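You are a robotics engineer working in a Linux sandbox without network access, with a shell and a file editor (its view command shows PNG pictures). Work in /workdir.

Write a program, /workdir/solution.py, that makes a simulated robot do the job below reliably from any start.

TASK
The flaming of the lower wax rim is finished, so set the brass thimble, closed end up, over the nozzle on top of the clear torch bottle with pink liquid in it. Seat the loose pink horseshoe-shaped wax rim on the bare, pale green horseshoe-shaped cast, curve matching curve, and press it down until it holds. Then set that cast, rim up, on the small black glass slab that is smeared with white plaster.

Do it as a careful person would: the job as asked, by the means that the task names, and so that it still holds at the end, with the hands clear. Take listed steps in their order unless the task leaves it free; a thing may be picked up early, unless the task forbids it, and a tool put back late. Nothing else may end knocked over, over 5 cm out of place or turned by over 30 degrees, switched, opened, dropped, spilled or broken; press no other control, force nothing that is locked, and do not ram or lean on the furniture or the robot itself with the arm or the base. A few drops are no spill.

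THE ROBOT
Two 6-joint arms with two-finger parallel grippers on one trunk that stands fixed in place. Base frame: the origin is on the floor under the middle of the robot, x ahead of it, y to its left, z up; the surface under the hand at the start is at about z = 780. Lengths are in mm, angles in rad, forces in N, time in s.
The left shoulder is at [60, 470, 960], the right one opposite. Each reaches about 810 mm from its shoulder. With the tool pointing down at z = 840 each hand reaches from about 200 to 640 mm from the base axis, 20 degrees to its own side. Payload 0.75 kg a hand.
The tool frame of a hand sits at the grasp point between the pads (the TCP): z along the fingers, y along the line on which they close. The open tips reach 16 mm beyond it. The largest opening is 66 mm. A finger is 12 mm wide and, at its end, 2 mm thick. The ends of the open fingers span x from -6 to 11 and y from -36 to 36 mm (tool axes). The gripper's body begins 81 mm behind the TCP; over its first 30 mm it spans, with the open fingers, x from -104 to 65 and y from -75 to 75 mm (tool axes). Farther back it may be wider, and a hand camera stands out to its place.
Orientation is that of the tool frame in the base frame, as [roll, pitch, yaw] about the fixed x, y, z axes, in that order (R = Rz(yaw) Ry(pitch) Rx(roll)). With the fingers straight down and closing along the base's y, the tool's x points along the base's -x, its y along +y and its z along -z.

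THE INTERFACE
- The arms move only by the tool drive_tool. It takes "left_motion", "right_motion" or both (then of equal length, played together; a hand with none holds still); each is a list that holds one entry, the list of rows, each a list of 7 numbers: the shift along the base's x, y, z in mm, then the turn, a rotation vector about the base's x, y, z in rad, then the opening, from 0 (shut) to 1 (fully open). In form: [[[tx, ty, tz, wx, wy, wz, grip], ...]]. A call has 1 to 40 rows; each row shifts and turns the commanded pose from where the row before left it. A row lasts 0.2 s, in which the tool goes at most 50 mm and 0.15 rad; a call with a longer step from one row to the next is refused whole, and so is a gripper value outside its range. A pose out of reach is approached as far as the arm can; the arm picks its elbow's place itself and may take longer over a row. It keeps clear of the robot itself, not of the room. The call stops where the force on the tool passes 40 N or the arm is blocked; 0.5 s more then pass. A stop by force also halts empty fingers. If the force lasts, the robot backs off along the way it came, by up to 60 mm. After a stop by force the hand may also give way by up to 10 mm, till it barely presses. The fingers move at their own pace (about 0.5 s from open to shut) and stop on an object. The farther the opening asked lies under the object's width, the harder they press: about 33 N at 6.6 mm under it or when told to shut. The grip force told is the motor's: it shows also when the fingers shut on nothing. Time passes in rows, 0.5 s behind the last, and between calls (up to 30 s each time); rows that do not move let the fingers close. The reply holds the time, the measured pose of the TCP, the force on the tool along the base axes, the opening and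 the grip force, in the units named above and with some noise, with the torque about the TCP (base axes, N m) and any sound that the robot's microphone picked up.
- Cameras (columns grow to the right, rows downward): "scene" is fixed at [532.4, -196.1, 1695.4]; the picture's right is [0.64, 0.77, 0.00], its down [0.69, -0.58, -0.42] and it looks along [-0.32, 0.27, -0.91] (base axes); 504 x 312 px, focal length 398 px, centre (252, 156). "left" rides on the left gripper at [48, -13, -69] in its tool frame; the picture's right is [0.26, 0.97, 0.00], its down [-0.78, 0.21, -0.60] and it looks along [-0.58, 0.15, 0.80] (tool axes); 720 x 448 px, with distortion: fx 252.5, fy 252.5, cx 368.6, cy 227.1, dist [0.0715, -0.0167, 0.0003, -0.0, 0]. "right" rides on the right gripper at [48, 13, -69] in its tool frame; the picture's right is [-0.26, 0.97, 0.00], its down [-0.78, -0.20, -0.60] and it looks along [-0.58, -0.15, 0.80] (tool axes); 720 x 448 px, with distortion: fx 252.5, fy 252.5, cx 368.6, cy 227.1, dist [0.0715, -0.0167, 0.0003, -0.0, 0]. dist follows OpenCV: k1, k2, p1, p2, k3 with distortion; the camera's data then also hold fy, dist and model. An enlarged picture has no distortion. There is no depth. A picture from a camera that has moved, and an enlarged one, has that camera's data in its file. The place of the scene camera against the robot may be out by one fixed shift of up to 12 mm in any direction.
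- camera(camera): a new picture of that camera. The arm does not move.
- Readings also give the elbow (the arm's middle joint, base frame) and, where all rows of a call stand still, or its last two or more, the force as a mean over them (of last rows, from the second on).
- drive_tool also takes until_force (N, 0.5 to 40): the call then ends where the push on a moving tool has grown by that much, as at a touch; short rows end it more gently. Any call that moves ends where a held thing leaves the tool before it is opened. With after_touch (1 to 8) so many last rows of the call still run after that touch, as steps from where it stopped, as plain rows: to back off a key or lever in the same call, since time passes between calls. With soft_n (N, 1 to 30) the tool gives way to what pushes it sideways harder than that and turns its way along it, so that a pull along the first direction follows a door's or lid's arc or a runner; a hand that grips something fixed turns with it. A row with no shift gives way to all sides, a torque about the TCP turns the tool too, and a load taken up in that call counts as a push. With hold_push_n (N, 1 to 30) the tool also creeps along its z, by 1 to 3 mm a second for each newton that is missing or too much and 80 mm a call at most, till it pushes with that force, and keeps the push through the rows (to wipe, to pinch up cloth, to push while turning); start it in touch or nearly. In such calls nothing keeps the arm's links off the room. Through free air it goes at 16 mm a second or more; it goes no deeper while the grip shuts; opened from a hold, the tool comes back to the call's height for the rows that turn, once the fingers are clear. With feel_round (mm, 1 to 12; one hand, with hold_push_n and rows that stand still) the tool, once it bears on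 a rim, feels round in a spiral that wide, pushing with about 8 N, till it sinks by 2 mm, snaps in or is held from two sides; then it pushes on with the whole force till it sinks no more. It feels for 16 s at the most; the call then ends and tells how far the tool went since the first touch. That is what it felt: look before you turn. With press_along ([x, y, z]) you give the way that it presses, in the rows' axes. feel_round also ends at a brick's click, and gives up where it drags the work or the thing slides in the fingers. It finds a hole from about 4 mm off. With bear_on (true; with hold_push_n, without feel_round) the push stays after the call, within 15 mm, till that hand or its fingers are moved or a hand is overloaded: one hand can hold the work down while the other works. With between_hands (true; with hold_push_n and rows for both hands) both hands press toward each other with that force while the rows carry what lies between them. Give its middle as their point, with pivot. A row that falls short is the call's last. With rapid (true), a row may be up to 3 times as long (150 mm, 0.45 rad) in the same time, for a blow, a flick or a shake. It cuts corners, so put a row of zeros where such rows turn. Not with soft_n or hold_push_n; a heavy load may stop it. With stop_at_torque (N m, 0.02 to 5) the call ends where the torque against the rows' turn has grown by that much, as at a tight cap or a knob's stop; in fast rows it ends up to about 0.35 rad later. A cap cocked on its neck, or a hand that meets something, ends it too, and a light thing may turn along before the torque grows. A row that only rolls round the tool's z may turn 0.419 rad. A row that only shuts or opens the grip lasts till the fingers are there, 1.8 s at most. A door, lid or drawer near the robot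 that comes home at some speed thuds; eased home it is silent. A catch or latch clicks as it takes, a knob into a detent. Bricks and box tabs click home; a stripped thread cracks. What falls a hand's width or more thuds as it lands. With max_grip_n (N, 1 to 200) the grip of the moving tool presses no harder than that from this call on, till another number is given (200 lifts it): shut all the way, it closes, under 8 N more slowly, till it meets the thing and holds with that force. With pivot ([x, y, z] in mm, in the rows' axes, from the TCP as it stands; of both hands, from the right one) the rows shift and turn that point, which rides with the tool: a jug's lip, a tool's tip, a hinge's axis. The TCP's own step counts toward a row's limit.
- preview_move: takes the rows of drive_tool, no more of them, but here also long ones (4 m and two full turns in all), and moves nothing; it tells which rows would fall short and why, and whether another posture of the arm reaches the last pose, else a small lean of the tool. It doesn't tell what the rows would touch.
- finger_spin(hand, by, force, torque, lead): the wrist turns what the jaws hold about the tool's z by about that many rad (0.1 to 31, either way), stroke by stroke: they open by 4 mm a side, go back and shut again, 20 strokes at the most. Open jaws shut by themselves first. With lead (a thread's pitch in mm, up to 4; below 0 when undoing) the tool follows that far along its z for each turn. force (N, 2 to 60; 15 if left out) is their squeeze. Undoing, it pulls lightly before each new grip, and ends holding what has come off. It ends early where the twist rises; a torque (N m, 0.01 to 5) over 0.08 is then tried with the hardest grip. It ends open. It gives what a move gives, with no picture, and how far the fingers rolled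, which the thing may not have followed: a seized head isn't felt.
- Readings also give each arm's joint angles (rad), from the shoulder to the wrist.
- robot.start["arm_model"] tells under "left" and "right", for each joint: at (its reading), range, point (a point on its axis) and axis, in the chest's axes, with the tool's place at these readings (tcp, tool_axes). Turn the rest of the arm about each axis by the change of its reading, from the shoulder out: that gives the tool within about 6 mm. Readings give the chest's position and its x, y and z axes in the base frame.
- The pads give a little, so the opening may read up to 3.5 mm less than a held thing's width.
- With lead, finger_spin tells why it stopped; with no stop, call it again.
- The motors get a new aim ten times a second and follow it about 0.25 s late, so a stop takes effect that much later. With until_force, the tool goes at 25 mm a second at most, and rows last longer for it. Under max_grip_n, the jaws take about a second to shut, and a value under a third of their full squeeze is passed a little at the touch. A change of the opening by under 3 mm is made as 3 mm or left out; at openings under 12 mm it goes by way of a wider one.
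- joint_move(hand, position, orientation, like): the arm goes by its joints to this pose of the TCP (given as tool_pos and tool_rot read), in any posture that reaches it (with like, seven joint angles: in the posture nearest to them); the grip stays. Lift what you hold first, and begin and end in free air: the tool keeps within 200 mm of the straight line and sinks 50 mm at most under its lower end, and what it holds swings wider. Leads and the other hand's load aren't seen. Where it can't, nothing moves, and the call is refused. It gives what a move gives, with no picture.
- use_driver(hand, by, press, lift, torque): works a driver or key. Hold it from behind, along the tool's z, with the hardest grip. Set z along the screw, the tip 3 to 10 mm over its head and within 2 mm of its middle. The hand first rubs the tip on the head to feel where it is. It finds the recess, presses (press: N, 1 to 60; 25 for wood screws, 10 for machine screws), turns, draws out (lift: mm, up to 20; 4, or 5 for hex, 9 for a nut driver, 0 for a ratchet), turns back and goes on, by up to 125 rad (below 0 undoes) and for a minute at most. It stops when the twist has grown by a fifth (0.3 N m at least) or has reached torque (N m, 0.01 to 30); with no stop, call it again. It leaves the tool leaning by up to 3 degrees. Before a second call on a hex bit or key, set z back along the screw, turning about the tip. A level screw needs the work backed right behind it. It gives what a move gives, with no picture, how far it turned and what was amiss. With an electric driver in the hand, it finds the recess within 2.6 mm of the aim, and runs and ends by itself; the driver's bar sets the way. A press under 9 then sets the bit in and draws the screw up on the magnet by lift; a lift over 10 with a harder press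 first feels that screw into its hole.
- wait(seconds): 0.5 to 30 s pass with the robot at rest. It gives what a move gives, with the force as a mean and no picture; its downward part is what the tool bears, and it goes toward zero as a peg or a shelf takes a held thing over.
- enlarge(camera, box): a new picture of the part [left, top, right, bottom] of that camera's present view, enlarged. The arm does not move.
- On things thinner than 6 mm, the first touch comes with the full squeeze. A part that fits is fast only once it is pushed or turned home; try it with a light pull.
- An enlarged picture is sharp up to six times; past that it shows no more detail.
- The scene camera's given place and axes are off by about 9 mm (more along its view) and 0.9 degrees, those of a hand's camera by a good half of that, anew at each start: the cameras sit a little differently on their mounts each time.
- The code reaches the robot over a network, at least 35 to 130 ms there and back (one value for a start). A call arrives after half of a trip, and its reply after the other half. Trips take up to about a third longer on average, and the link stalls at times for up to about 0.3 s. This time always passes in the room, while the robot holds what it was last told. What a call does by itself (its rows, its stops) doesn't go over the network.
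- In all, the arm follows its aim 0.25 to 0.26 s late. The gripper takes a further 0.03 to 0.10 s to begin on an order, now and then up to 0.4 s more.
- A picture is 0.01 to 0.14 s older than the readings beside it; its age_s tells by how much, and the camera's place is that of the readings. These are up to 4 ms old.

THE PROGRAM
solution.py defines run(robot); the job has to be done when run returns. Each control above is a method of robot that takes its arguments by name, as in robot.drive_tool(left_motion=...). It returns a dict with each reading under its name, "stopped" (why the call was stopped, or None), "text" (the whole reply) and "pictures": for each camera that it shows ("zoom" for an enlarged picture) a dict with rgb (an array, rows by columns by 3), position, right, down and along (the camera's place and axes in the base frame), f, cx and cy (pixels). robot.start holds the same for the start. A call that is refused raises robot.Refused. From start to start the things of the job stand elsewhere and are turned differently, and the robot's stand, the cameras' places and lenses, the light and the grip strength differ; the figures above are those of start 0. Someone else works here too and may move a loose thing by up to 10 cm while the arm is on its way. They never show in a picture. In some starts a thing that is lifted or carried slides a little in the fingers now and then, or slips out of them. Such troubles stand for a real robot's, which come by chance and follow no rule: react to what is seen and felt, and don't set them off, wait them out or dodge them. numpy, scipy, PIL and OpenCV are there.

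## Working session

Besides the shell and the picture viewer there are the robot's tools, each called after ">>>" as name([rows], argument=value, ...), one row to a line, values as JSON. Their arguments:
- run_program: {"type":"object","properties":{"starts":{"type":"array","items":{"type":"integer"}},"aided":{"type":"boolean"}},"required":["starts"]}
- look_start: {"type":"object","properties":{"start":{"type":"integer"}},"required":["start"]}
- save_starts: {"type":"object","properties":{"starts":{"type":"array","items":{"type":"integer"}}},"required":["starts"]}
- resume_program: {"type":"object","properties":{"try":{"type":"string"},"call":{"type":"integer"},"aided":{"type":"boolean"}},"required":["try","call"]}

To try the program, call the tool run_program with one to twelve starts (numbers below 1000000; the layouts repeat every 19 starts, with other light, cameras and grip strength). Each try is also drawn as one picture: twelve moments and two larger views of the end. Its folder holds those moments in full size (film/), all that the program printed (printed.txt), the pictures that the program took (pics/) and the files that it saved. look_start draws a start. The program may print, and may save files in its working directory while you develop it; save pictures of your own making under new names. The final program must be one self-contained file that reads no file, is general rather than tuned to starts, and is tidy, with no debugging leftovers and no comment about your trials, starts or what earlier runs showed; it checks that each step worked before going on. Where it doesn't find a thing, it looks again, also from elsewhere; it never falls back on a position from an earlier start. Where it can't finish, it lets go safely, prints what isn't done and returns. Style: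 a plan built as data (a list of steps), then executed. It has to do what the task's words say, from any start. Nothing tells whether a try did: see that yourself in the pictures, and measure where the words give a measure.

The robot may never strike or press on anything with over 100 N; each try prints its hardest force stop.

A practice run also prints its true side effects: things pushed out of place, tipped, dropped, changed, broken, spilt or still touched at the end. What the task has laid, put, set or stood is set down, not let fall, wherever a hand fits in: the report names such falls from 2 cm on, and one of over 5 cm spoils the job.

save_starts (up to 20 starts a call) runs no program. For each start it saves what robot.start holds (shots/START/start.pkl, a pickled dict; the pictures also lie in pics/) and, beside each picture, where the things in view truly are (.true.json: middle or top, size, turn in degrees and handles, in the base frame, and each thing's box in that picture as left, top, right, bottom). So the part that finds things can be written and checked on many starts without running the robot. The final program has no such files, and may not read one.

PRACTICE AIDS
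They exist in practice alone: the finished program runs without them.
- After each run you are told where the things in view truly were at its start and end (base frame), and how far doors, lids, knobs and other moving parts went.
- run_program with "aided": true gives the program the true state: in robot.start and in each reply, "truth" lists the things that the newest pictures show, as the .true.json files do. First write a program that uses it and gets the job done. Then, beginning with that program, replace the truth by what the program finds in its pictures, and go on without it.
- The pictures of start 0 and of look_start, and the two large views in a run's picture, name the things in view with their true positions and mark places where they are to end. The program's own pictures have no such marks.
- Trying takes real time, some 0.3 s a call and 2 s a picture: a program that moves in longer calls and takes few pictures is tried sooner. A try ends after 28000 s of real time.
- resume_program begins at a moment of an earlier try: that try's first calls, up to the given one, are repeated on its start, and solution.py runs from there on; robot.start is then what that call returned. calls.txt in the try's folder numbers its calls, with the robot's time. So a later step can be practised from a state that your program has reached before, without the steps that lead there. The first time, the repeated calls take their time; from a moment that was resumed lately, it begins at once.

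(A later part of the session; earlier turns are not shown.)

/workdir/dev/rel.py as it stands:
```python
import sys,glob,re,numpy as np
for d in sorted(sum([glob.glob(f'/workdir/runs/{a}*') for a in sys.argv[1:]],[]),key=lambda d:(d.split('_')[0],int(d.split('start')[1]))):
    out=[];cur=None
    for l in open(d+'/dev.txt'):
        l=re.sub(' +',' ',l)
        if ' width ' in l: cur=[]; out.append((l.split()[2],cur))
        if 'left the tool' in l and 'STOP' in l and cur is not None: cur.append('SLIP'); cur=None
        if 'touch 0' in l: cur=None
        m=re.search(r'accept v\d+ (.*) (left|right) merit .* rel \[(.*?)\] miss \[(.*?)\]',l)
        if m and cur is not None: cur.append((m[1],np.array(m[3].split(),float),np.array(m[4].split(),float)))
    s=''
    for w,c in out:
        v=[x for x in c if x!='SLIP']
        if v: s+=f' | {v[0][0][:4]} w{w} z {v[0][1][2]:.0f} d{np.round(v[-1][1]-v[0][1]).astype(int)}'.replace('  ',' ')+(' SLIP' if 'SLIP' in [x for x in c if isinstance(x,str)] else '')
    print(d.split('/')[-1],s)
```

```bash
cd /workdir; bash dev/mk.sh; cat src/d_vision.py src/f_survey.py
```

```text
# ------------------------------------------------------------------ pictures and outlines

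def told_place(data):
    """The pose of a picture's camera as the robot tells it."""
    axes = Rotation.from_matrix(np.column_stack([data["right"], data["down"], data["along"]]))
    return frame(data["position"], axes.as_matrix())


def sample(image, pixels, border=cv2.BORDER_REPLICATE):
    pixels = pixels.astype(np.float32)
    return cv2.remap(image, pixels[..., 0], pixels[..., 1], cv2.INTER_LINEAR, borderMode=border)


class Picture:
    """A picture, its colours held as logarithms of their ratio to the bench's grey."""

    def __init__(self, data, grey=np.ones(3)):
        rgb = cv2.GaussianBlur(data["rgb"].astype(np.float32), (0, 0), 0.8)
        self.colours = np.moveaxis(np.log((rgb + 8) / grey).astype(np.float32), 2, 0)
        self.size = np.array(rgb.shape[1::-1])
        self.focal = np.array([data["f"], data.get("fy", data["f"])])
        self.centre = np.array([data["cx"], data["cy"]]) - 0.5
        self.bulge = np.array(data.get("dist", (0, 0)))[:2]

    def project(self, points):
        """Pixels of points given in the camera's frame."""
        slopes = points[..., :2] / np.maximum(points[..., 2:], 5.0)
        square = np.minimum((slopes ** 2).sum(-1, keepdims=True), 3.5)
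        return slopes * (1 + self.bulge[0] * square + self.bulge[1] * square ** 2) * self.focal + self.centre

    def blank(self):
        return np.zeros(self.size[::-1], np.uint8)

    def shows(self, pixels, hidden):
        """Which of these pixels lie inside the picture and outside a mask."""
        return sample(1 - hidden, pixels[None], cv2.BORDER_CONSTANT)[0] > 0


class Chart:
    """A square grid on the xy plane of a pose, on which a camera's view can be laid out."""

    def __init__(self, plane, reach, step):
        self.plane, self.step, self.half = plane, step, int(reach / step)

    def blank(self):
        return np.zeros((2 * self.half + 1,) * 2, np.uint8)

    def points(self):
        line = np.arange(-self.half, self.half + 1) * self.step
        return apply(self.plane, np.stack(np.meshgrid(line, line, [0.0]), -1)[:, :, 0])

    def project(self, points):
        """Grid places of points given in the camera's frame."""
        into = inverse(self.plane)
        eye, rays = into[:3, 3], points @ into[:3, :3].T
        return (eye[:2] - rays[:, :2] * eye[2] / np.minimum(rays[:, 2:], -0.25 * abs(eye[2]))) / self.step + self.half


class Solid:
    """A body of convex pieces: the stretches between neighbouring rings of some tubes."""

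    def __init__(self, *tubes):
        self.tubes, self.points = tubes, np.vstack([tube.reshape(-1, 3) for tube in tubes])
        self.pieces, first = [], 0
        for count, around, _ in (tube.shape for tube in tubes):
            self.pieces += [first + np.arange(k * around, (k + 2) * around) for k in range(count - 1)]
            first += count * around

    def cover(self, picture, pose, mask):
        """Marks what it covers in a mask and gives each piece's hull; the pose is in the camera's frame."""
        pixels = np.clip(picture.project(apply(pose, self.points)), -9000, 9000).astype(np.float32)
        hulls = [piece[cv2.convexHull(pixels[piece], returnPoints=False)[:, 0]] for piece in self.pieces]
        for hull in hulls:
            cv2.fillConvexPoly(mask, np.round(pixels[hull] * 8).astype(np.int32), 1, shift=3)
        return hulls

    def outline(self, picture, pose, hidden):
        """Points on its visible outline, their outward normals in the picture and the length each stands for.

        What it covers is added to the mask of hidden pixels.
        """
        edges = np.vstack([np.column_stack([hull, np.roll(hull, -1)]) for hull in self.cover(picture, pose, hidden)])
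        ends = picture.project(apply(pose, self.points))[edges]
        way = ends[:, 1] - ends[:, 0]
        lengths = np.linalg.norm(way, axis=1) * max(pose[2, 3], 20.0) / picture.focal[0]
        counts = np.clip(np.ceil(lengths / 1.5), 1, 60).astype(int)
        edge = np.repeat(np.arange(len(edges)), counts)
        share = ((np.arange(len(edge)) - (counts.cumsum() - counts)[edge] + 0.5) / counts[edge])[:, None]
        points = self.points[edges[edge, 0]] * (1 - share) + self.points[edges[edge, 1]] * share
        normals = unit(way[edge, ::-1] * [1, -1] + 1e-9)
        pixels = picture.project(apply(pose, points))
        seen = picture.shows(pixels + 2.5 * normals, hidden) & ((pixels > 3) & (pixels < picture.size - 4)).all(1)
        return points[seen], normals[seen], (lengths / counts)[edge][seen]


def find_edges(tone, pixels, normals, reach):
    """How far along each normal the tone falls most steeply, and by how much it falls there."""
    steps = np.arange(-reach - 3, reach + 4)
    profile = sample(tone, pixels[:, None] + normals[:, None] * steps[:, None])
    fall = profile[:, :-4] + profile[:, 1:-3] - profile[:, 3:-1] - profile[:, 4:]
    best = 1 + (fall * (1 - 0.4 * (steps[2:-2] / reach) ** 2))[:, 1:-1].argmax(1)
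    before, peak, after = (fall[np.arange(len(fall)), best + k] for k in (-1, 0, 1))
    bend = np.minimum(before - 2 * peak + after, -1e-9)
    return steps[2:-2][best] + np.clip(0.5 * (before - after) / bend, -1, 1), peak / 2


# ------------------------------------------------------------------ where things and hands truly are

class Unknown:
    """A pose known only roughly: a first guess, and how far off that may be along and about the given axes."""

    def __init__(self, guess, spread, axes=np.eye(4)):
        self.guess = self.pose = guess
        self.spread = twists(axes) * spread

    def miss(self):
        return difference(inverse(self.guess) @ self.pose)

    def nudge(self, step):
        self.pose = self.pose @ small(step)

    def after(self, pose):
        pose = pose @ self.pose
        return pose, {self: twists(pose)}


class JointErrors:
    """How far an arm's joints stand from their readings."""

    spread = np.diag([0.015, 0.011, 0.016, 0.04, 0.033, 0.045])

    def __init__(self):
        self.angles = np.zeros(6)

    def miss(self):
        return self.angles

    def nudge(self, step):
        self.angles = self.angles + step


class Posture(namedtuple("Posture", "kinematics errors joints")):
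    """An arm at given joint readings."""

    def after(self, _):
        joints = self.joints + self.errors.angles
        return self.kinematics.forward(joints), {self.errors: self.kinematics.twists(joints)}


def follow_chain(chain):
    """The pose at the end of a chain of postures and unknowns, and how each unknown moves it."""
    pose, effects = np.eye(4), {}
    for link in chain:
        pose, effect = link.after(pose)
        effects.update(effect)
    return pose, effects


def relation(camera, thing):
    """The pose of one chain's end as seen from another's, and how each unknown changes it."""
    (eye, moves_eye), (pose, moves_thing) = follow_chain(camera), follow_chain(thing)
    into = twists(inverse(pose))
    effects = {unknown: into @ (moves_thing.get(unknown, 0) - moves_eye.get(unknown, 0)) for unknown in {**moves_eye, **moves_thing}}
    return inverse(eye) @ pose, effects


class Survey:
    """Finds the unknowns that agree best with all the outlines fitted so far."""

    def __init__(self):
        self.sightings, self.slots, self.covariance = [], {}, np.zeros((0, 0))

    def indices(self, unknowns):
        return np.array([self.slots[unknown] + k for unknown in unknowns for k in range(6)], int)

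    def expect(self, camera, thing):
        """The pose in which a camera should see a thing, and its covariance."""
        pose, effects = relation(camera, thing)
        known = [unknown for unknown in effects if unknown in self.slots]
        slopes, at = np.hstack([np.zeros((6, 0))] + [effects[unknown] for unknown in known]), self.indices(known)
        fresh = [effect @ unknown.spread for unknown, effect in effects.items() if unknown not in self.slots]
        return pose, slopes @ self.covariance[np.ix_(at, at)] @ slopes.T + sum(part @ part.T for part in fresh) + 1e-8 * np.eye(6)

    def surprise(self, camera, thing, fit):
        """How many standard deviations a fit lies from what was expected."""
        pose, spread = self.expect(camera, thing)
        miss = fit.pull - fit.root @ difference(inverse(fit.pose) @ pose)
        return math.sqrt(miss @ np.linalg.solve(np.eye(6) + fit.root @ spread @ fit.root.T, miss))

    def add(self, camera, thing, fit):
        self.sightings.append((camera, thing, fit))
        for unknown in relation(camera, thing)[1]:
            self.slots.setdefault(unknown, 6 * len(self.slots))
        for _ in range(4):
            if self.improve() < 0.3:
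                break

    def improve(self):
        """One least-squares step, in which sightings that disagree count for less; gives its size."""
        normal = block_diag(*[np.linalg.inv(unknown.spread @ unknown.spread.T) for unknown in self.slots])
        right = -normal @ np.concatenate([unknown.miss() for unknown in self.slots])
        for number, (camera, thing, fit) in enumerate(self.sightings, 1):
            pose, effects = relation(camera, thing)
            slopes, at = fit.root @ np.hstack(list(effects.values())), self.indices(effects)
            miss = fit.pull - fit.root @ difference(inverse(fit.pose) @ pose)
            weight = 1.0 if number == len(self.sightings) else 1 / (1 + miss @ miss / 36)
            normal[np.ix_(at, at)] += weight * slopes.T @ slopes
            right[at] += weight * slopes.T @ miss
        self.covariance = np.linalg.inv(normal)
        step = self.covariance @ right
        for unknown, slot in self.slots.items():
            unknown.nudge(step[slot:slot + 6])
        return np.abs(step.reshape(-1, 6) * [1, 1, 1, 50, 50, 50]).max()
```

>>> run_program(starts=[128,129,130,132,133,135,137,138,139,141,142,183])

```text
start 128: the program ran to its end; ended at 99 s after 85 calls; force stops 0; side effects: none; picture: runs/035_start128/film.png
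truly, at the start (base frame, mm): tall snuffing thimble middle [470.0, -19.0, 797.0], turned 86.0 degrees; torch head middle [444.0, -166.0, 916.0], turned -126.0 degrees; lower jaw cast middle [409.0, 276.0, 791.0], turned -53.0 degrees; mixing slab middle [500.0, 129.0, 782.0], turned 172.0 degrees; alcohol torch middle [444.0, -166.0, 843.0], turned -126.0 degrees; lower wax rim middle [394.0, 20.0, 790.0], turned -90.0 degrees; plaster lump middle [463.0, 109.0, 789.0], turned 175.0 degrees; hot rim plate middle [620.0, -134.0, 789.0], turned -87.0 degrees
truly, at the end (base frame, mm): tall snuffing thimble middle [444.0, -167.0, 926.0], turned 116.0 degrees; torch head middle [444.0, -166.0, 916.0], turned -126.0 degrees; lower jaw cast middle [515.0, 142.0, 796.0], turned -128.0 degrees; mixing slab middle [500.0, 129.0, 782.0], turned 172.0 degrees; alcohol torch middle [444.0, -166.0, 843.0], turned -126.0 degrees; lower wax rim middle [511.0, 145.0, 809.0], turned -128.0 degrees; plaster lump middle [463.0, 109.0, 789.0], turned 175.0 degrees
truly, parts that move: tooth box lid turns from 0 (shut) to 170 (open) degrees: -0 at the start, -0 to -0 on the way, -0 at the end; tooth box lid turns from 0 (shut) to 170 (open) degrees: -0 at the start, -0 to -0 on the way, -0 at the end; curing box door turns from 0 (shut) to 115 (open) degrees: 0 at the start, 0 to 0 on the way, 0 at the end; top drawer slides from 0 (shut) to 320 (open) mm: 0 at the start, 0 to 0 on the way, 0 at the end; start button slides from 0 (shut) to 3 (open) mm: -0 at the start, -0 to -0 on the way, -0 at the end; tooth box lid turns from 0 (shut) to 170 (open) degrees: -0 at the start, -0 to -0 on the way, -0 at the end; pliers handle turns from 0 (shut) to -22 (open) degrees: 0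 at the start, 0 to 0 on the way, 0 at the end

start 129: the program ran to its end; ended at 113 s after 84 calls; force stops 0; side effects: none; picture: runs/035_start129/film.png
truly, at the start (base frame, mm): tall snuffing thimble middle [251.0, -9.0, 797.0], turned 176.0 degrees; torch head middle [425.0, -67.0, 916.0], turned 145.0 degrees; lower jaw cast middle [372.0, 218.0, 791.0], turned 69.0 degrees; mixing slab middle [478.0, 86.0, 782.0], turned -13.0 degrees; alcohol torch middle [425.0, -67.0, 843.0], turned 145.0 degrees; lower wax rim middle [344.0, 20.0, 790.0], turned -90.0 degrees; plaster lump middle [517.0, 103.0, 789.0], turned -10.0 degrees; hot rim plate middle [570.0, -134.0, 789.0], turned -87.0 degrees
truly, at the end (base frame, mm): tall snuffing thimble middle [424.0, -67.0, 926.0], turned 57.0 degrees; torch head middle [425.0, -67.0, 916.0], turned 145.0 degrees; lower jaw cast middle [463.0, 74.0, 796.0], turned 48.0 degrees; mixing slab middle [478.0, 86.0, 782.0], turned -13.0 degrees; alcohol torch middle [425.0, -67.0, 843.0], turned 145.0 degrees; sponge middle [555.0, -350.0, 796.0]; lower wax rim middle [466.0, 70.0, 809.0], turned 47.0 degrees
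truly, parts that move: curing box door turns from 0 (shut) to 115 (open) degrees: 0 at the start, 0 to 0 on the way, 0 at the end; dial turns from 0 (shut) to 355 (open) degrees: 0 at the start, 0 to 0 on the way, 0 at the end; tooth box lid turns from 0 (shut) to 170 (open) degrees: -0 at the start, -0 to -0 on the way, -0 at the end; tooth box lid turns from 0 (shut) to 170 (open) degrees: -0 at the start, -0 to -0 on the way, -0 at the end; tooth box lid turns from 0 (shut) to 170 (open) degrees: -0 at the start, -0 to -0 on the way, -0 at the end; tooth box lid turns from 0 (shut) to 170 (open) degrees: -0 at the start, -0 to -0 on the way, -0 at the end; pliers handle turns from 0 (shut) to -22 (open) degrees: 0 at the start, 0 to 0 on the way, 0 at the end

start 130: the program ran to its end; ended at 104 s after 83 calls; force stops 0; side effects: none; picture: runs/035_start130/film.png
truly, at the start (base frame, mm): tall snuffing thimble middle [451.0, -207.0, 797.0], turned -119.0 degrees; torch head middle [480.0, -110.0, 916.0], turned 72.0 degrees; lower jaw cast middle [285.0, 114.0, 791.0], turned -67.0 degrees; mixing slab middle [498.0, 76.0, 782.0], turned 24.0 degrees; alcohol torch middle [480.0, -110.0, 843.0], turned 72.0 degrees; lower wax rim middle [344.0, -30.0, 790.0], turned -90.0 degrees; plaster lump middle [519.0, 113.0, 789.0], turned 27.0 degrees; hot rim plate middle [570.0, -184.0, 789.0], turned -87.0 degrees; sponge middle [555.0, -400.0, 796.0]
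truly, at the end (base frame, mm): tall snuffing thimble middle [480.0, -109.0, 926.0], turned 173.0 degrees; torch head middle [480.0, -110.0, 916.0], turned 72.0 degrees; lower jaw cast middle [470.0, 63.0, 796.0], turned -126.0 degrees; mixing slab middle [498.0, 76.0, 782.0], turned 24.0 degrees; alcohol torch middle [480.0, -110.0, 843.0], turned 72.0 degrees; sponge middle [555.0, -400.0, 796.0]; lower wax rim middle [466.0, 66.0, 809.0], turned -126.0 degrees
truly, parts that move: curing box door turns from 0 (shut) to 115 (open) degrees: 0 at the start, 0 to 0 on the way, 0 at the end; start button slides from 0 (shut) to 3 (open) mm: -0 at the start, -0 to -0 on the way, -0 at the end; kitchen scale tare button slides from 0 (shut) to 2 (open) mm: -0 at the start, -0 to -0 on the way, -0 at the end; tooth box lid turns from 0 (shut) to 170 (open) degrees: -0 at the start, -0 to -0 on the way, -0 at the end; dial turns from 0 (shut) to 355 (open) degrees: 0 at the start, 0 to 0 on the way, 0 at the end; tooth box lid turns from 0 (shut) to 170 (open) degrees: -0 at the start, -0 to -0 on the way, -0 at the end; tooth box lid turns from 0 (shut) to 170 (open) degrees: -0 at the start, -0 to -0 on the way, -0 at the end; tooth box lid turns from 0 (shut) to 170 (open) degrees: -0 at the start, -0 to -0 on the way, -0 at the end

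start 132: the program ran to its end; ended at 124 s after 95 calls; force stops 0; side effects: none; picture: runs/035_start132/film.png
truly, at the start (base frame, mm): tall snuffing thimble middle [254.0, 46.0, 797.0], turned 32.0 degrees; torch head middle [447.0, -186.0, 916.0], turned 89.0 degrees; lower jaw cast middle [284.0, 136.0, 791.0], turned 18.0 degrees; mixing slab middle [461.0, 71.0, 782.0], turned 1.0 degrees; lower wax rim middle [344.0, 20.0, 790.0], turned -90.0 degrees; alcohol torch middle [447.0, -186.0, 843.0], turned 89.0 degrees; plaster lump middle [495.0, 96.0, 789.0], turned 4.0 degrees; hot rim plate middle [570.0, -134.0, 789.0], turned -87.0 degrees
truly, at the end (base frame, mm): tall snuffing thimble middle [447.0, -185.0, 926.0], turned -138.0 degrees; torch head middle [447.0, -186.0, 916.0], turned 89.0 degrees; lower jaw cast middle [448.0, 56.0, 796.0], turned 61.0 degrees; mixing slab middle [461.0, 71.0, 782.0], turned 1.0 degrees; alcohol torch middle [447.0, -186.0, 843.0], turned 89.0 degrees; sponge middle [555.0, -350.0, 796.0]; lower wax rim middle [452.0, 53.0, 809.0], turned 61.0 degrees; plaster lump middle [495.0, 96.0, 789.0], turned 4.0 degrees
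truly, parts that move: curing box door turns from 0 (shut) to 115 (open) degrees: 0 at the start, 0 to 0 on the way, 0 at the end; start button slides from 0 (shut) to 3 (open) mm: -0 at the start, -0 to -0 on the way, -0 at the end; dial turns from 0 (shut) to 355 (open) degrees: 0 at the start, 0 to 0 on the way, 0 at the end; tooth box lid turns from 0 (shut) to 170 (open) degrees: -0 at the start, -0 to -0 on the way, -0 at the end; tooth box lid turns from 0 (shut) to 170 (open) degrees: -0 at the start, -0 to -0 on the way, -0 at the end; tooth box lid turns from 0 (shut) to 170 (open) degrees: -0 at the start, -0 to -0 on the way, -0 at the end

start 133: the program ran to its end; ended at 129 s after 98 calls; force stops 0; side effects: none; picture: runs/035_start133/film.png
truly, at the start (base frame, mm): tall snuffing thimble middle [325.0, -228.0, 797.0], turned -35.0 degrees; torch head middle [473.0, -75.0, 916.0], turned 21.0 degrees; lower jaw cast middle [295.0, 145.0, 791.0], turned -15.0 degrees; mixing slab middle [476.0, 79.0, 782.0], turned 144.0 degrees; alcohol torch middle [473.0, -75.0, 843.0], turned 21.0 degrees; lower wax rim middle [344.0, 20.0, 790.0], turned -90.0 degrees; plaster lump middle [434.0, 79.0, 789.0], turned 147.0 degrees; hot rim plate middle [570.0, -134.0, 789.0], turned -87.0 degrees; sponge middle [555.0, -350.0, 796.0]
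truly, at the end (base frame, mm): tall snuffing thimble middle [472.0, -75.0, 926.0], turned 42.0 degrees; torch head middle [473.0, -75.0, 916.0], turned 21.0 degrees; lower jaw cast middle [505.0, 74.0, 796.0], turned 69.0 degrees; mixing slab middle [476.0, 79.0, 782.0], turned 144.0 degrees; alcohol torch middle [473.0, -75.0, 843.0], turned 21.0 degrees; sponge middle [555.0, -350.0, 796.0]; plaster lump middle [434.0, 79.0, 789.0], turned 147.0 degrees
truly, parts that move: kitchen scale tare button slides from 0 (shut) to 2 (open) mm: -0 at the start, -0 to -0 on the way, -0 at the end; curing box door turns from 0 (shut) to 115 (open) degrees: 0 at the start, 0 to 0 on the way, 0 at the end; start button slides from 0 (shut) to 3 (open) mm: -0 at the start, -0 to -0 on the way, -0 at the end; tooth box lid turns from 0 (shut) to 170 (open) degrees: -0 at the start, -0 to -0 on the way, -0 at the end; dial turns from 0 (shut) to 355 (open) degrees: 0 at the start, 0 to 0 on the way, 0 at the end; tooth box lid turns from 0 (shut) to 170 (open) degrees: -0 at the start, -0 to -0 on the way, -0 at the end; tooth box lid turns from 0 (shut) to 170 (open) degrees: -0 at the start, -0 to -0 on the way, -0 at the end; tooth box lid turns from 0 (shut) to 170 (open) degrees: -0 at the start, -0 to -0 on the way, -0 at the end

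start 135: the program ran to its end; ended at 126 s after 97 calls; force stops 0; side effects: none; picture: runs/035_start135/film.png
truly, at the start (base frame, mm): tall snuffing thimble middle [437.0, 7.0, 797.0], turned 104.0 degrees; torch head middle [351.0, -140.0, 916.0], turned 95.0 degrees; lower jaw cast middle [334.0, 252.0, 791.0], turned 36.0 degrees; mixing slab middle [468.0, 109.0, 782.0], turned 80.0 degrees; alcohol torch middle [351.0, -140.0, 843.0], turned 95.0 degrees; lower wax rim middle [344.0, 20.0, 790.0], turned -90.0 degrees; plaster lump middle [449.0, 147.0, 789.0], turned 83.0 degrees; hot rim plate middle [570.0, -134.0, 789.0], turned -87.0 degrees
truly, at the end (base frame, mm): tall snuffing thimble middle [350.0, -137.0, 926.0], turned 135.0 degrees; torch head middle [351.0, -140.0, 916.0], turned 95.0 degrees; lower jaw cast middle [477.0, 78.0, 796.0], turned 50.0 degrees; mixing slab middle [468.0, 109.0, 782.0], turned 80.0 degrees; alcohol torch middle [351.0, -140.0, 843.0], turned 95.0 degrees; plaster lump middle [449.0, 147.0, 789.0], turned 83.0 degrees; sponge middle [555.0, -350.0, 796.0]; lower wax rim middle [481.0, 75.0, 809.0], turned 50.0 degrees
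truly, parts that move: tooth box lid turns from 0 (shut) to 170 (open) degrees: -0 at the start, -0 to -0 on the way, -0 at the end; tooth box lid turns from 0 (shut) to 170 (open) degrees: -0 at the start, -0 to -0 on the way, -0 at the end; tooth box lid turns from 0 (shut) to 170 (open) degrees: -0 at the start, -0 to -0 on the way, -0 at the end; curing box door turns from 0 (shut) to 115 (open) degrees: 0 at the start, 0 to 0 on the way, 0 at the end; tooth box lid turns from 0 (shut) to 170 (open) degrees: -0 at the start, -0 to -0 on the way, -0 at the end; pliers handle turns from 0 (shut) to -22 (open) degrees: 0 at the start, 0 to 0 on the way, 0 at the end
the thimble is not where it was

start 137: the program ran to its end; ended at 112 s after 81 calls; force stops 0; side effects: none; picture: runs/035_start137/film.png
truly, at the start (base frame, mm): tall snuffing thimble middle [381.0, -140.0, 797.0], turned 137.0 degrees; torch head middle [442.0, -58.0, 916.0], turned 113.0 degrees; lower jaw cast middle [359.0, 186.0, 791.0], turned -112.0 degrees; mixing slab middle [509.0, 83.0, 782.0], turned 101.0 degrees; alcohol torch middle [442.0, -58.0, 843.0], turned 114.0 degrees; lower wax rim middle [344.0, 20.0, 790.0], turned -90.0 degrees; plaster lump middle [478.0, 112.0, 789.0], turned 104.0 degrees; hot rim plate middle [570.0, -134.0, 789.0], turned -87.0 degrees
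truly, at the end (base frame, mm): tall snuffing thimble middle [442.0, -60.0, 926.0], turned 81.0 degrees; torch head middle [442.0, -58.0, 916.0], turned 113.0 degrees; lower jaw cast middle [523.0, 63.0, 796.0], turned 41.0 degrees; mixing slab middle [509.0, 83.0, 782.0], turned 101.0 degrees; alcohol torch middle [442.0, -58.0, 843.0], turned 113.0 degrees; sponge middle [555.0, -350.0, 796.0]; plaster lump middle [478.0, 112.0, 789.0], turned 104.0 degrees
truly, parts that move: curing box door turns from 0 (shut) to 115 (open) degrees: 0 at the start, 0 to 0 on the way, 0 at the end; start button slides from 0 (shut) to 3 (open) mm: -0 at the start, -0 to -0 on the way, -0 at the end; kitchen scale tare button slides from 0 (shut) to 2 (open) mm: -0 at the start, -0 to -0 on the way, -0 at the end; tooth box lid turns from 0 (shut) to 170 (open) degrees: -0 at the start, -0 to -0 on the way, -0 at the end; tooth box lid turns from 0 (shut) to 170 (open) degrees: -0 at the start, -0 to -0 on the way, -0 at the end; tooth box lid turns from 0 (shut) to 170 (open) degrees: -0 at the start, -0 to -0 on the way, -0 at the end; tooth box lid turns from 0 (shut) to 170 (open) degrees: -0 at the start, -0 to -0 on the way, -0 at the end; tooth box lid turns from 0 (shut) to 170 (open) degrees: -0 at the start, -0 to -0 on the way, -0 at the end

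start 138: the program ran to its end; ended at 123 s after 90 calls; force stops 0; side effects: none; picture: runs/035_start138/film.png
truly, at the start (base frame, mm): tall snuffing thimble middle [251.0, -69.0, 797.0], turned -23.0 degrees; torch head middle [466.0, -72.0, 916.0], turned -44.0 degrees; lower jaw cast middle [287.0, 270.0, 791.0], turned -82.0 degrees; mixing slab middle [474.0, 124.0, 782.0], turned 29.0 degrees; plaster lump middle [491.0, 163.0, 789.0], turned 32.0 degrees; alcohol torch middle [466.0, -72.0, 843.0], turned -44.0 degrees; lower wax rim middle [344.0, 70.0, 790.0], turned -90.0 degrees; wax stick middle [679.0, 293.0, 785.0], turned -117.0 degrees; wax spatula middle [684.0, 330.0, 790.0], turned -130.0 degrees; wax stick middle [694.0, 289.0, 786.0], turned -120.0 degrees; cream note middle [737.0, 520.0, 1015.0], its own corners [[739.0, 553.0, 981.0], [736.0, 494.0, 971.0], [737.0, 486.0, 1051.0], [737.0, 547.0, 1053.0]], 9% lying open; hot rim plate middle [570.0, -84.0, 789.0], turned -87.0 degrees; spirit lamp middle [703.0, 414.0, 802.0], turned -90.0 degrees; brass filler cap middle [726.0, 391.0, 806.0], turned -90.0 degrees; pliers handle middle [732.0, 299.0, 784.0], turned to 0.0 degrees (shut 0.0, open -22.0); wax scoop middle [732.0, 234.0, 783.0], turned 37.0 degrees
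truly, at the end (base frame, mm): tall snuffing thimble middle [465.0, -73.0, 926.0], turned -142.0 degrees; torch head middle [466.0, -72.0, 916.0], turned -44.0 degrees; lower jaw cast middle [449.0, 111.0, 796.0], turned -120.0 degrees; mixing slab middle [474.0, 124.0, 782.0], turned 30.0 degrees; lower wax rim middle [444.0, 114.0, 809.0], turned -120.0 degrees; plaster lump middle [491.0, 163.0, 789.0], turned 33.0 degrees; alcohol torch middle [466.0, -72.0, 843.0], turned -44.0 degrees; sponge middle [555.0, -300.0, 796.0]
truly, parts that move: pliers handle turns from 0 (shut) to -22 (open) degrees: 0 at the start, 0 to 0 on the way, 0 at the end; curing box door turns from 0 (shut) to 115 (open) degrees: 0 at the start, 0 to 0 on the way, 0 at the end; start button slides from 0 (shut) to 3 (open) mm: -0 at the start, -0 to -0 on the way, -0 at the end; tooth box lid turns from 0 (shut) to 170 (open) degrees: -0 at the start, -0 to -0 on the way, -0 at the end; tooth box lid turns from 0 (shut) to 170 (open) degrees: -0 at the start, -0 to -0 on the way, -0 at the end; tooth box lid turns from 0 (shut) to 170 (open) degrees: -0 at the start, -0 to -0 on the way, -0 at the end; tooth box lid turns from 0 (shut) to 170 (open) degrees: -0 at the start, -0 to -0 on the way, -0 at the end; tooth box lid turns from 0 (shut) to 170 (open) degrees: -0 at the start, -0 to -0 on the way, -0 at the end

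start 139: the program ran to its end; ended at 145 s after 118 calls; force stops 0; side effects: none; picture: runs/035_start139/film.png
truly, at the start (base frame, mm): tall snuffing thimble middle [279.0, 17.0, 797.0], turned -81.0 degrees; torch head middle [480.0, -85.0, 916.0], turned -172.0 degrees; lower jaw cast middle [362.0, 164.0, 791.0], turned 142.0 degrees; mixing slab middle [505.0, 125.0, 782.0], turned 33.0 degrees; lower wax rim middle [344.0, 20.0, 790.0], turned -90.0 degrees; alcohol torch middle [480.0, -85.0, 843.0], turned -172.0 degrees; hot rim plate middle [570.0, -134.0, 789.0], turned -87.0 degrees; plaster lump middle [520.0, 164.0, 789.0], turned 36.0 degrees
truly, at the end (base frame, mm): tall snuffing thimble middle [481.0, -85.0, 926.0], turned 145.0 degrees; torch head middle [480.0, -85.0, 916.0], turned -172.0 degrees; lower jaw cast middle [482.0, 109.0, 796.0], turned -132.0 degrees; mixing slab middle [505.0, 125.0, 782.0], turned 33.0 degrees; lower wax rim middle [478.0, 113.0, 809.0], turned -132.0 degrees; sponge middle [555.0, -350.0, 796.0]; alcohol torch middle [480.0, -85.0, 843.0], turned -172.0 degrees; plaster lump middle [521.0, 165.0, 789.0], turned 36.0 degrees
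truly, parts that move: curing box door turns from 0 (shut) to 115 (open) degrees: 0 at the start, 0 to 0 on the way, 0 at the end; tooth box lid turns from 0 (shut) to 170 (open) degrees: -0 at the start, -0 to -0 on the way, -0 at the end; tooth box lid turns from 0 (shut) to 170 (open) degrees: -0 at the start, -0 to -0 on the way, -0 at the end; tooth box lid turns from 0 (shut) to 170 (open) degrees: -0 at the start, -0 to -0 on the way, -0 at the end; pliers handle turns from 0 (shut) to -22 (open) degrees: 0 at the start, 0 to 0 on the way, 0 at the end
stopped in row 16 (left hand): the held thing left the tool; the commanded pose is now the measured one

start 141: the program ran to its end; ended at 106 s after 86 calls; force stops 0; side effects: none; picture: runs/035_start141/film.png
truly, at the start (base frame, mm): tall snuffing thimble middle [340.0, -263.0, 797.0], turned 153.0 degrees; torch head middle [406.0, -211.0, 916.0], turned 79.0 degrees; lower jaw cast middle [302.0, 124.0, 791.0], turned 140.0 degrees; mixing slab middle [496.0, 133.0, 782.0], turned -96.0 degrees; alcohol torch middle [406.0, -211.0, 843.0], turned 79.0 degrees; lower wax rim middle [344.0, -30.0, 790.0], turned -90.0 degrees; hot rim plate middle [570.0, -184.0, 789.0], turned -87.0 degrees; plaster lump middle [518.0, 96.0, 789.0], turned -93.0 degrees; sponge middle [555.0, -400.0, 796.0]
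truly, at the end (base frame, mm): tall snuffing thimble middle [404.0, -209.0, 926.0], turned 172.0 degrees; torch head middle [406.0, -211.0, 916.0], turned 79.0 degrees; lower jaw cast middle [487.0, 163.0, 796.0], turned -125.0 degrees; mixing slab middle [496.0, 133.0, 782.0], turned -96.0 degrees; alcohol torch middle [406.0, -211.0, 843.0], turned 79.0 degrees; lower wax rim middle [483.0, 166.0, 809.0], turned -126.0 degrees; sponge middle [555.0, -400.0, 796.0]; hot rim plate middle [570.0, -184.0, 789.0], turned -87.0 degrees
truly, parts that move: curing box door turns from 0 (shut) to 115 (open) degrees: 0 at the start, 0 to 0 on the way, 0 at the end; start button slides from 0 (shut) to 3 (open) mm: -0 at the start, -0 to -0 on the way, -0 at the end; tooth box lid turns from 0 (shut) to 170 (open) degrees: -0 at the start, -0 to -0 on the way, -0 at the end; pliers handle turns from 0 (shut) to -22 (open) degrees: 0 at the start, 0 to 0 on the way, 0 at the end

start 142: the program ran to its end; ended at 132 s after 106 calls; force stops 0; side effects: none; picture: runs/035_start142/film.png
truly, at the start (base frame, mm): tall snuffing thimble middle [275.0, -106.0, 797.0], turned -95.0 degrees; torch head middle [426.0, -127.0, 916.0], turned -97.0 degrees; lower jaw cast middle [336.0, 253.0, 791.0], turned -27.0 degrees; mixing slab middle [482.0, 77.0, 782.0], turned 146.0 degrees; alcohol torch middle [426.0, -127.0, 843.0], turned -97.0 degrees; lower wax rim middle [344.0, 20.0, 790.0], turned -90.0 degrees; plaster lump middle [440.0, 75.0, 789.0], turned 149.0 degrees; hot rim plate middle [570.0, -134.0, 789.0], turned -87.0 degrees
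truly, at the end (base frame, mm): tall snuffing thimble middle [425.0, -126.0, 926.0], turned -167.0 degrees; torch head middle [426.0, -127.0, 916.0], turned -96.0 degrees; lower jaw cast middle [497.0, 75.0, 796.0], turned -137.0 degrees; mixing slab middle [482.0, 77.0, 782.0], turned 146.0 degrees; alcohol torch middle [426.0, -127.0, 843.0], turned -96.0 degrees; sponge middle [555.0, -350.0, 796.0]; plaster lump middle [440.0, 75.0, 789.0], turned 149.0 degrees; lower wax rim middle [494.0, 79.0, 809.0], turned -138.0 degrees
truly, parts that move: curing box door turns from 0 (shut) to 115 (open) degrees: 0 at the start, 0 to 0 on the way, 0 at the end; start button slides from 0 (shut) to 3 (open) mm: -0 at the start, -0 to -0 on the way, -0 at the end; tooth box lid turns from 0 (shut) to 170 (open) degrees: -0 at the start, -0 to -0 on the way, -0 at the end; dial turns from 0 (shut) to 355 (open) degrees: 0 at the start, 0 to 0 on the way, 0 at the end; tooth box lid turns from 0 (shut) to 170 (open) degrees: -0 at the start, -0 to -0 on the way, -0 at the end; tooth box lid turns from 0 (shut) to 170 (open) degrees: -0 at the start, -0 to -0 on the way, -0 at the end; pliers handle turns from 0 (shut) to -22 (open) degrees: 0 at the start, 0 to 0 on the way, 0 at the end; tooth box lid turns from 0 (shut) to 170 (open) degrees: -0 at the start, -0 to -0 on the way, -0 at the end
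stopped in row 3 (left hand): the held thing left the tool; the commanded pose is now the measured one

start 183: the program ran to its end; ended at 118 s after 90 calls; force stops 0; side effects: none; picture: runs/035_start183/film.png
truly, at the start (base frame, mm): tall snuffing thimble middle [260.0, -71.0, 797.0], turned 81.0 degrees; torch head middle [392.0, -57.0, 916.0], turned 95.0 degrees; lower jaw cast middle [443.0, 250.0, 791.0], turned 152.0 degrees; mixing slab middle [463.0, 56.0, 782.0], turned -5.0 degrees; alcohol torch middle [392.0, -57.0, 843.0], turned 95.0 degrees; lower wax rim middle [344.0, 20.0, 790.0], turned -90.0 degrees; plaster lump middle [499.0, 78.0, 789.0], turned -2.0 degrees; hot rim plate middle [570.0, -134.0, 789.0], turned -87.0 degrees
truly, at the end (base frame, mm): tall snuffing thimble middle [393.0, -57.0, 926.0], turned -42.0 degrees; torch head middle [392.0, -57.0, 916.0], turned 95.0 degrees; lower jaw cast middle [435.0, 60.0, 796.0], turned -156.0 degrees; mixing slab middle [463.0, 56.0, 782.0], turned -5.0 degrees; alcohol torch middle [392.0, -57.0, 843.0], turned 95.0 degrees; lower wax rim middle [433.0, 65.0, 809.0], turned -155.0 degrees; sponge middle [555.0, -350.0, 796.0]
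truly, parts that move: tooth box lid turns from 0 (shut) to 170 (open) degrees: -0 at the start, -0 to -0 on the way, -0 at the end; curing box door turns from 0 (shut) to 115 (open) degrees: 0 at the start, 0 to 0 on the way, 0 at the end; tooth box lid turns from 0 (shut) to 170 (open) degrees: -0 at the start, -0 to -0 on the way, -0 at the end; tooth box lid turns from 0 (shut) to 170 (open) degrees: -0 at the start, -0 to -0 on the way, -0 at the end; tooth box lid turns from 0 (shut) to 170 (open) degrees: -0 at the start, -0 to -0 on the way, -0 at the end; pliers handle turns from 0 (shut) to -22 (open) degrees: 0 at the start, 0 to 0 on the way, 0 at the end
```

```bash
cd /workdir; python3 dev/sum.py 035 | cut -c1-330; python3 dev/rel.py 035 | cut -c1-250; python3 - <<'EOF'
import cv2,glob,numpy as np
o=[]
for r in ('034_start131','035_start133','035_start137'):
    f=sorted(glob.glob(f'runs/{r}/v*_cast with the rim.jpg'))[-2:]
    o.append(np.hstack([cv2.resize(cv2.imread(x),(400,330)) for x in f]))
    print(f)
cv2.imwrite('/tmp/a.png',np.vstack(o))
EOF
```

```text
035_start128 [1]v003 thimble merit 0.64; [47]v041 rim sur 20; [50] SNAP
035_start129 [3]v009 rim merit 0.61; [45] SNAP; [47]v040 rim sur 7
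035_start130 [3]v008 rim merit 0.66; [24]v027 torch merit 0.66; [47] SNAP
035_start132 [1]v003 thimble merit 0.61; [2]v006 torch merit 0.65; [3]v009 rim merit 0.56; [4]v012 cast merit 0.66; [51] SNAP
035_start133 [42]v033 torch sur 8; [62] SNAP
035_start135 [8]v016 rej thimble right 0.00; [8] T: the thimble is not where it was; [12]v018 rej thimble left 0.00; [12]v019 rej thimble scene 0.17; [28]v027 thimble sur 7; [62] SNAP
035_start137 [2]v006 torch merit 0.61; [47] SNAP
035_start138 [2]v005 torch merit 0.46; [32]v031 rim sur 5; [41]v036 cast sur 5; [47] SNAP; [83]v066 cast with the rim sur 13; [87]v068 rej cast with the rim left 0.56; [87]v069 rej cast with the rim right 0.31; [89]v070 cast with the rim sur 11
035_start139 [1]v003 thimble merit 0.59; [3]v008 rim merit 0.62; [52]v044 rim sur 7; [58] SNAP; [78] STOP stopped in row 16 (left hand): the held thing left the tool; the commanded pose is now the measured ; [78] T: stopped in row 16 (left hand): the held thing left the tool; the commanded pose is now the measured on; [84]v063 r
035_start141 [3]v009 rim merit 0.53; [15]route-4.88; [47] SNAP
035_start142 [51] SNAP; [73] STOP stopped in row 3 (left hand): the held thing left the tool; the commanded pose is now the measured o; [73] T: stopped in row 3 (left hand): the held thing left the tool; the commanded pose is now the measured one; [80]v060 rej cast with the rim right 0.00; [80]v061 rej cast with the rim scene 0.
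035_start183 [50] SNAP
035_start128  | thim w28.90 z 24 d[0 0 0] | rim w53.00 z 24 d[-1 -2 -1] | cast w52.60 z 36 d[0 0 0]
035_start129  | thim w28.70 z 25 d[0 0 0] | rim w52.60 z 24 d[ 0 0 -1] | cast w53.20 z 40 d[0 0 0]
035_start130  | thim w28.50 z 24 d[0 0 0] | rim w51.90 z 22 d[0 0 0] | cast w52.90 z 35 d[0 0 0]
035_start132  | thim w28.50 z 24 d[0 0 0] | rim w52.50 z 28 d[ 1 0 -1] | cast w53.30 z 40 d[1 0 0]
035_start133  | thim w28.80 z 26 d[0 0 0] | rim w51.60 z 25 d[0 0 0] | cast w53.10 z 39 d[0 0 0]
035_start135  | thim w28.60 z 23 d[1 0 1] | rim w52.90 z 26 d[0 0 0] | cast w52.90 z 38 d[0 0 0]
035_start137  | thim w28.60 z 26 d[0 0 0] | rim w52.10 z 24 d[0 0 0] | cast w53.50 z 42 d[0 0 1]
035_start138  | thim w28.20 z 26 d[-1 0 1] | rim w54.90 z 26 d[0 0 0] | cast w52.00 z 39 d[0 0 0]
035_start139  | thim w28.40 z 25 d[0 0 1] | rim w52.40 z 26 d[-1 1 1] | cast w52.10 z 38 d[0 0 0] SLIP | cast w51.90 z 37 d[0 0 0]
035_start141  | thim w28.20 z 24 d[0 0 0] | rim w52.40 z 23 d[ 1 0 -1] | cast w52.40 z 38 d[0 0 0]
035_start142  | thim w28.70 z 25 d[0 0 0] | rim w51.80 z 24 d[ 0 0 -1] | cast w52.80 z 35 d[0 0 0]
035_start183  | thim w28.10 z 26 d[0 0 0] | rim w52.80 z 16 d[0 0 0] | cast w52.80 z 38 d[1 0 0]
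['runs/034_start131/v067_cast with the rim.jpg', 'runs/034_start131/v069_cast with the rim.jpg']
['runs/035_start133/v067_cast with the rim.jpg', 'runs/035_start133/v069_cast with the rim.jpg']
['runs/035_start137/v063_cast with the rim.jpg', 'runs/035_start137/v065_cast with the rim.jpg']
```

View /tmp/a.png

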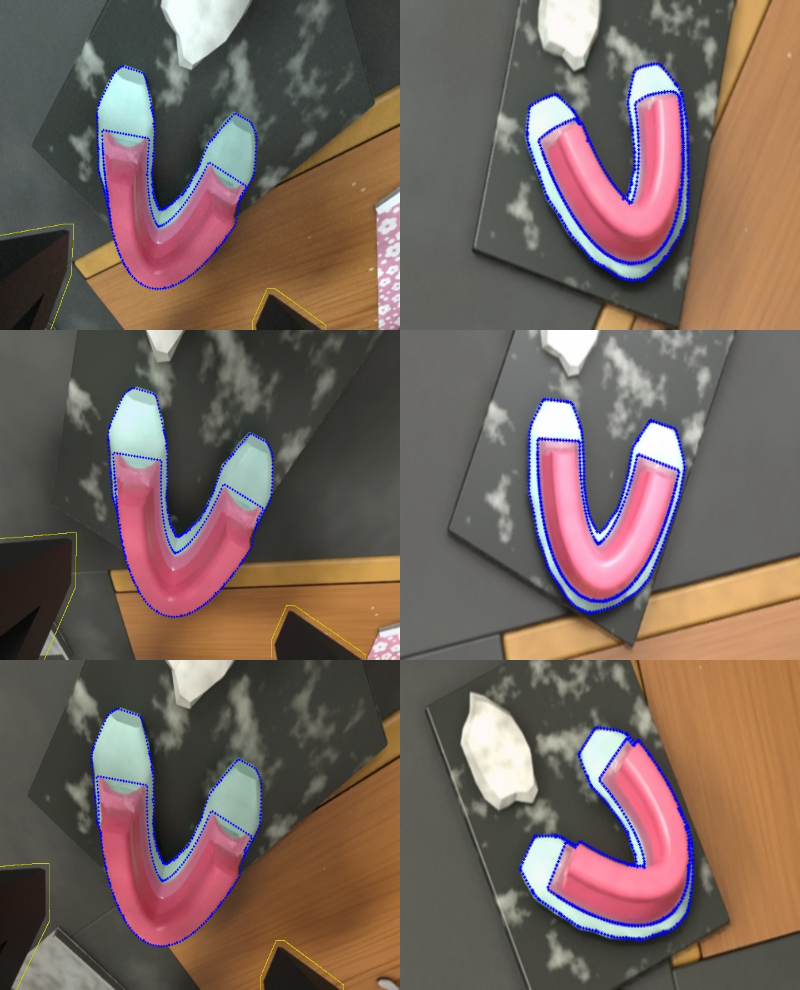

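```bash
cd /workdir; grep -v "follow" runs/035_start138/dev.txt | tail -32 | cut -c1-230; echo; grep -v "follow\|align" runs/035_start133/dev.txt | sed -n '30,62p' | cut -c1-200
```

```text
[68] accept v053 cast with the rim left merit 0.98 con 0.00 ag 0.98 len 612 sur 0.42 at [448.1  76.4 817. ] yaw -120.7 tilt 0.5 rel [ 7.6 -0.4 38.8] miss [ 0.2  0.1 -0.5  0.5 -0.7  0.8]
[68] accept v054 slab left merit 0.97 con 0.00 ag 0.97 len 493 sur 2.18 at [474.8 119.8 782.5] yaw 29.3 tilt 0.1
[70] accept v055 cast with the rim left merit 0.99 con 0.00 ag 0.99 len 614 sur 0.38 at [447.2 107.5 813.4] yaw -121.0 tilt 0.6 rel [ 7.6 -0.4 38.9] miss [ 0.2  0.  -0.5  0.3 -0.8  0.7]
[70] accept v056 slab left merit 0.99 con 0.00 ag 0.99 len 253 sur 1.28 at [474.9 119.7 782.5] yaw 29.3 tilt 0.1
[70] align [-0.8  0.2 -4.   0.1 -0.5 -0.4]
[72] accept v057 cast with the rim left merit 0.98 con 0.00 ag 0.98 len 614 sur 0.31 at [447.6 107.5 815. ] yaw -120.9 tilt 0.4 rel [ 7.7 -0.4 38.9] miss [ 0.2  0.  -0.5  0.3 -0.8  0.7]
[72] accept v058 slab left merit 0.99 con 0.00 ag 0.99 len 256 sur 1.18 at [474.9 119.8 782.5] yaw 29.4 tilt 0.1
[72] align [-0.4 -0.4 -2.3  0.1 -0.3 -0.4]
[74] accept v059 cast with the rim left merit 0.99 con 0.00 ag 0.99 len 614 sur 0.31 at [447.6 107.7 809.4] yaw -120.6 tilt 0.3 rel [ 7.7 -0.4 38.9] miss [ 0.2 -0.  -0.5  0.3 -0.8  0.7]
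[74] accept v060 slab left merit 0.98 con 0.00 ag 0.98 len 254 sur 1.02 at [474.9 119.8 782.5] yaw 29.4 tilt 0.0
[74] align [-0.8 -0.7  2.   0.   0.2 -0.1]
[75] touch 0 [-0.4  0.7  1.4] [-4.4, 3.4, 5.4]
[76] touch 3 [-0.   0.4  1.2] [-2.2, 0.7, 7.7]
[77] accept v061 cast with the rim left merit 0.98 con 0.00 ag 0.98 len 621 sur 1.25 at [447.9 106.9 796.6] yaw -120.3 tilt 0.4 rel [ 7.7 -0.4 38.9] miss [ 0.2  0.  -0.5  0.4 -0.9  0.7]
[77] accept v062 slab left merit 0.98 con 0.00 ag 0.98 len 261 sur 1.24 at [474.9 119.8 782.4] yaw 29.5 tilt 0.0
[77] rel [-0.3  0.1  1.4  0.3 -0.2  0.2]
[80] accept v063 slab left merit 0.98 con 0.00 ag 0.98 len 469 sur 0.68 at [475.  119.7 782.4] yaw 29.5 tilt 0.0
[80] accept v064 cast with the rim left merit 0.99 con 0.00 ag 0.99 len 795 sur 0.18 at [448.1 107.  796.7] yaw -120.2 tilt 1.1 rel [-29.7   1.9   6.3] miss [ 0.2  0.2 -0.1  0.2 -0.8  0.1]
[80] rel [ -29.7    1.9    6.3   -1.1   -1.  -148.9]
[80] route left 0 18.06 42.64 100.00
[82] accept v065 thimble scene merit 0.93 con 0.00 ag 0.93 len 174 sur 1.99 at [460.3 -60.2 926.8] yaw -106.7 tilt 0.5 rel [ -1.2  -1.1 130.3] miss [ 1.6 -0.8  1.8  0.  -0.6 -0.3]
[83] accept v066 cast with the rim scene merit 0.98 con 0.89 ag 0.98 len 722 sur 13.06 at [441.7 121.5 794.4] yaw -118.8 tilt 0.7 rel [-28.3  17.6   3.9] miss [ -9.2 -12.8  -2.1  -0.3   1.6   1.2]
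[86] candidate cast with the rim scene 0.18 0.56 [442.3 121.1]
[87] accept v067 cast with the rim scene merit 0.98 con 0.00 ag 0.98 len 747 sur 0.95 at [441.4 121.3 794.2] yaw -118.9 tilt 0.7
[87] reject v068 cast with the rim left merit 0.56 con 0.53 ag 0.56 len 1002
[87] reject v069 cast with the rim right merit 0.31 con 0.08 ag 0.31 len 179
[87] grasp 0.01 ('left', 66.0, array([ 10.3,  -4.8, -55.9]))
[87] view cast with the rim [0. 0. 0.] 933.38 934.38
[87] route left 0 31.71 100.00 56.71
[89] accept v070 cast with the rim left merit 0.99 con 0.88 ag 0.99 len 722 sur 11.08 at [449.1 106.9 797.3] yaw -120.0 tilt 0.3
[89] accept v071 slab left merit 0.98 con 0.00 ag 0.98 len 404 sur 2.42 at [474.2 120.6 782.5] yaw 29.8 tilt 0.0
[89] route left 0 18.30 42.65 100.00

[14] candidate torch left 0.15 0.78 [466.  -71.2]
[15] accept v013 torch left merit 0.87 con 0.00 ag 0.87 len 342 sur 0.90 at [475.4 -80.6 843. ] yaw 3.8 tilt 0.0
[15] accept v014 torch scene merit 0.90 con 0.00 ag 0.90 len 1475 sur 2.01 at [473.6 -79.1 843. ] yaw 3.5 tilt 0.2
[15] grasp 0.37 ('right', 66.0, array([ 13.3,  -4.9, -55.2]))
[15] view thimble [0. 0. 0.] 198.61 228.21
[15] route left 0 75.00 100.00 100.00
[16] route right 0 22.96 100.00 47.96
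[18] accept v015 thimble right merit 1.00 con 0.00 ag 1.00 len 188 sur 3.74 at [ 334.5 -230.8  797. ] yaw -7.1 tilt 0.2
[20] accept v016 thimble right merit 0.99 con 0.00 ag 0.99 len 193 sur 1.74 at [ 335.  -231.7  796.9] yaw -7.0 tilt 0.2
[22] accept v017 thimble right merit 1.00 con 0.00 ag 1.00 len 194 sur 2.09 at [ 335.4 -232.9  796.9] yaw -7.0 tilt 0.2
[24] accept v018 thimble right merit 1.00 con 0.00 ag 1.00 len 196 sur 1.50 at [ 335.5 -233.7  796.8] yaw -6.7 tilt 0.2
[25] width 28.80 23.10
[27] accept v019 thimble right merit 0.97 con 0.00 ag 0.97 len 149 sur 3.42 at [ 335.6 -234.3  822.1] yaw -7.4 tilt 4.6 rel [ 4.5 -2.3 26.5] miss [-0.1 -2.4  0.6 -1.1 -3.9 -0.8]
[27] view torch [0. 0. 0.] 974.20 1035.34
[27] route right 991.89 2.00 23.96 25.54
[29] accept v020 thimble right merit 0.97 con 0.00 ag 0.97 len 147 sur 1.34 at [484.7 -77.3 972.1] yaw 63.8 tilt 1.1 rel [ 4.4 -2.2 26.8] miss [ 0.1 -2.3  0.4 -0.4 -3.3 -1.1]
[29] accept v021 torch right merit 0.94 con 0.00 ag 0.94 len 822 sur 1.91 at [483.7 -76.8 843.1] yaw 5.7 tilt 0.3
[31] accept v022 thimble right merit 0.95 con 0.00 ag 0.95 len 141 sur 0.73 at [483.5 -77.  955.6] yaw 65.4 tilt 1.2 rel [ 4.4 -2.  26.9] miss [ 0.2 -2.2  0.3  0.1 -3.  -1.3]
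[31] accept v023 torch right merit 0.91 con 0.00 ag 0.91 len 724 sur 1.63 at [483.7 -76.2 843.1] yaw 6.0 tilt 0.3
[33] accept v024 thimble right merit 0.95 con 0.00 ag 0.95 len 140 sur 0.57 at [483.6 -76.6 959. ] yaw 66.1 tilt 0.5 rel [ 4.4 -2.  26.8] miss [ 0.2 -2.1  0.3  0.3 -3.  -1.4]
[33] accept v025 torch right merit 0.92 con 0.00 ag 0.92 len 764 sur 0.56 at [483.6 -76.1 843.1] yaw 6.0 tilt 0.3
[35] accept v026 thimble right merit 0.94 con 0.00 ag 0.94 len 142 sur 0.51 at [483.8 -75.7 961.9] yaw 66.0 tilt 0.1 rel [ 4.3 -2.  26.9] miss [ 0.2 -2.1  0.3  0.4 -2.8 -1.4]
[35] accept v027 torch right merit 0.93 con 0.00 ag 0.93 len 764 sur 1.15 at [483.6 -76.  843.2] yaw 6.1 tilt 0.3
[37] accept v028 thimble right merit 0.93 con 0.00 ag 0.93 len 139 sur 0.52 at [483.2 -75.5 964.2] yaw 66.1 tilt 0.1 rel [ 4.3 -1.9 26.9] miss [ 0.2 -2.1  0.3  0.5 -2.8 -1.5]
[37] accept v029 torch right merit 0.91 con 0.00 ag 0.91 len 754 sur 0.82 at [483.6 -75.9 843.2] yaw 6.4 tilt 0.3
[39] accept v030 thimble right merit 0.91 con 0.00 ag 0.91 len 149 sur 0.28 at [482.4 -76.3 946.7] yaw 66.3 tilt 0.1 rel [ 4.3 -1.9 26.9] miss [ 0.2 -2.1  0.3  0.5 -2.8 -1.6]
[39] accept v031 torch right merit 0.89 con 0.00 ag 0.89 len 683 sur 1.46 at [483.6 -75.9 843.2] yaw 6.6 tilt 0.3
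[40] touch 0 [-0.7  0.8  1.8] [14.6, 14.3, 13.6]
[41] touch 3 [0.2 1.4 2. ] [14.8, 13.8, 14.0]
[42] accept v032 thimble right merit 0.89 con 0.00 ag 0.89 len 149 sur 1.29 at [484.  -74.2 927.9] yaw 67.0 tilt 1.4 rel [ 4.3 -1.9 26.9] miss [ 0.3 -2.   0.3  0.6 -2.8 -1.7]
[42] accept v033 torch right merit 0.86 con 0.00 ag 0.86 len 624 sur 7.56 at [486.6 -73.1 843.3] yaw 8.6 tilt 0.4
[42] rel [-1.2  0.9  1.6 -0.4 -1.9 -1.7]
[45] accept v034 torch right merit 0.90 con 0.00 ag 0.90 len 639 sur 4.49 at [485.4 -74.  843.3] yaw 9.0 tilt 0.2
```

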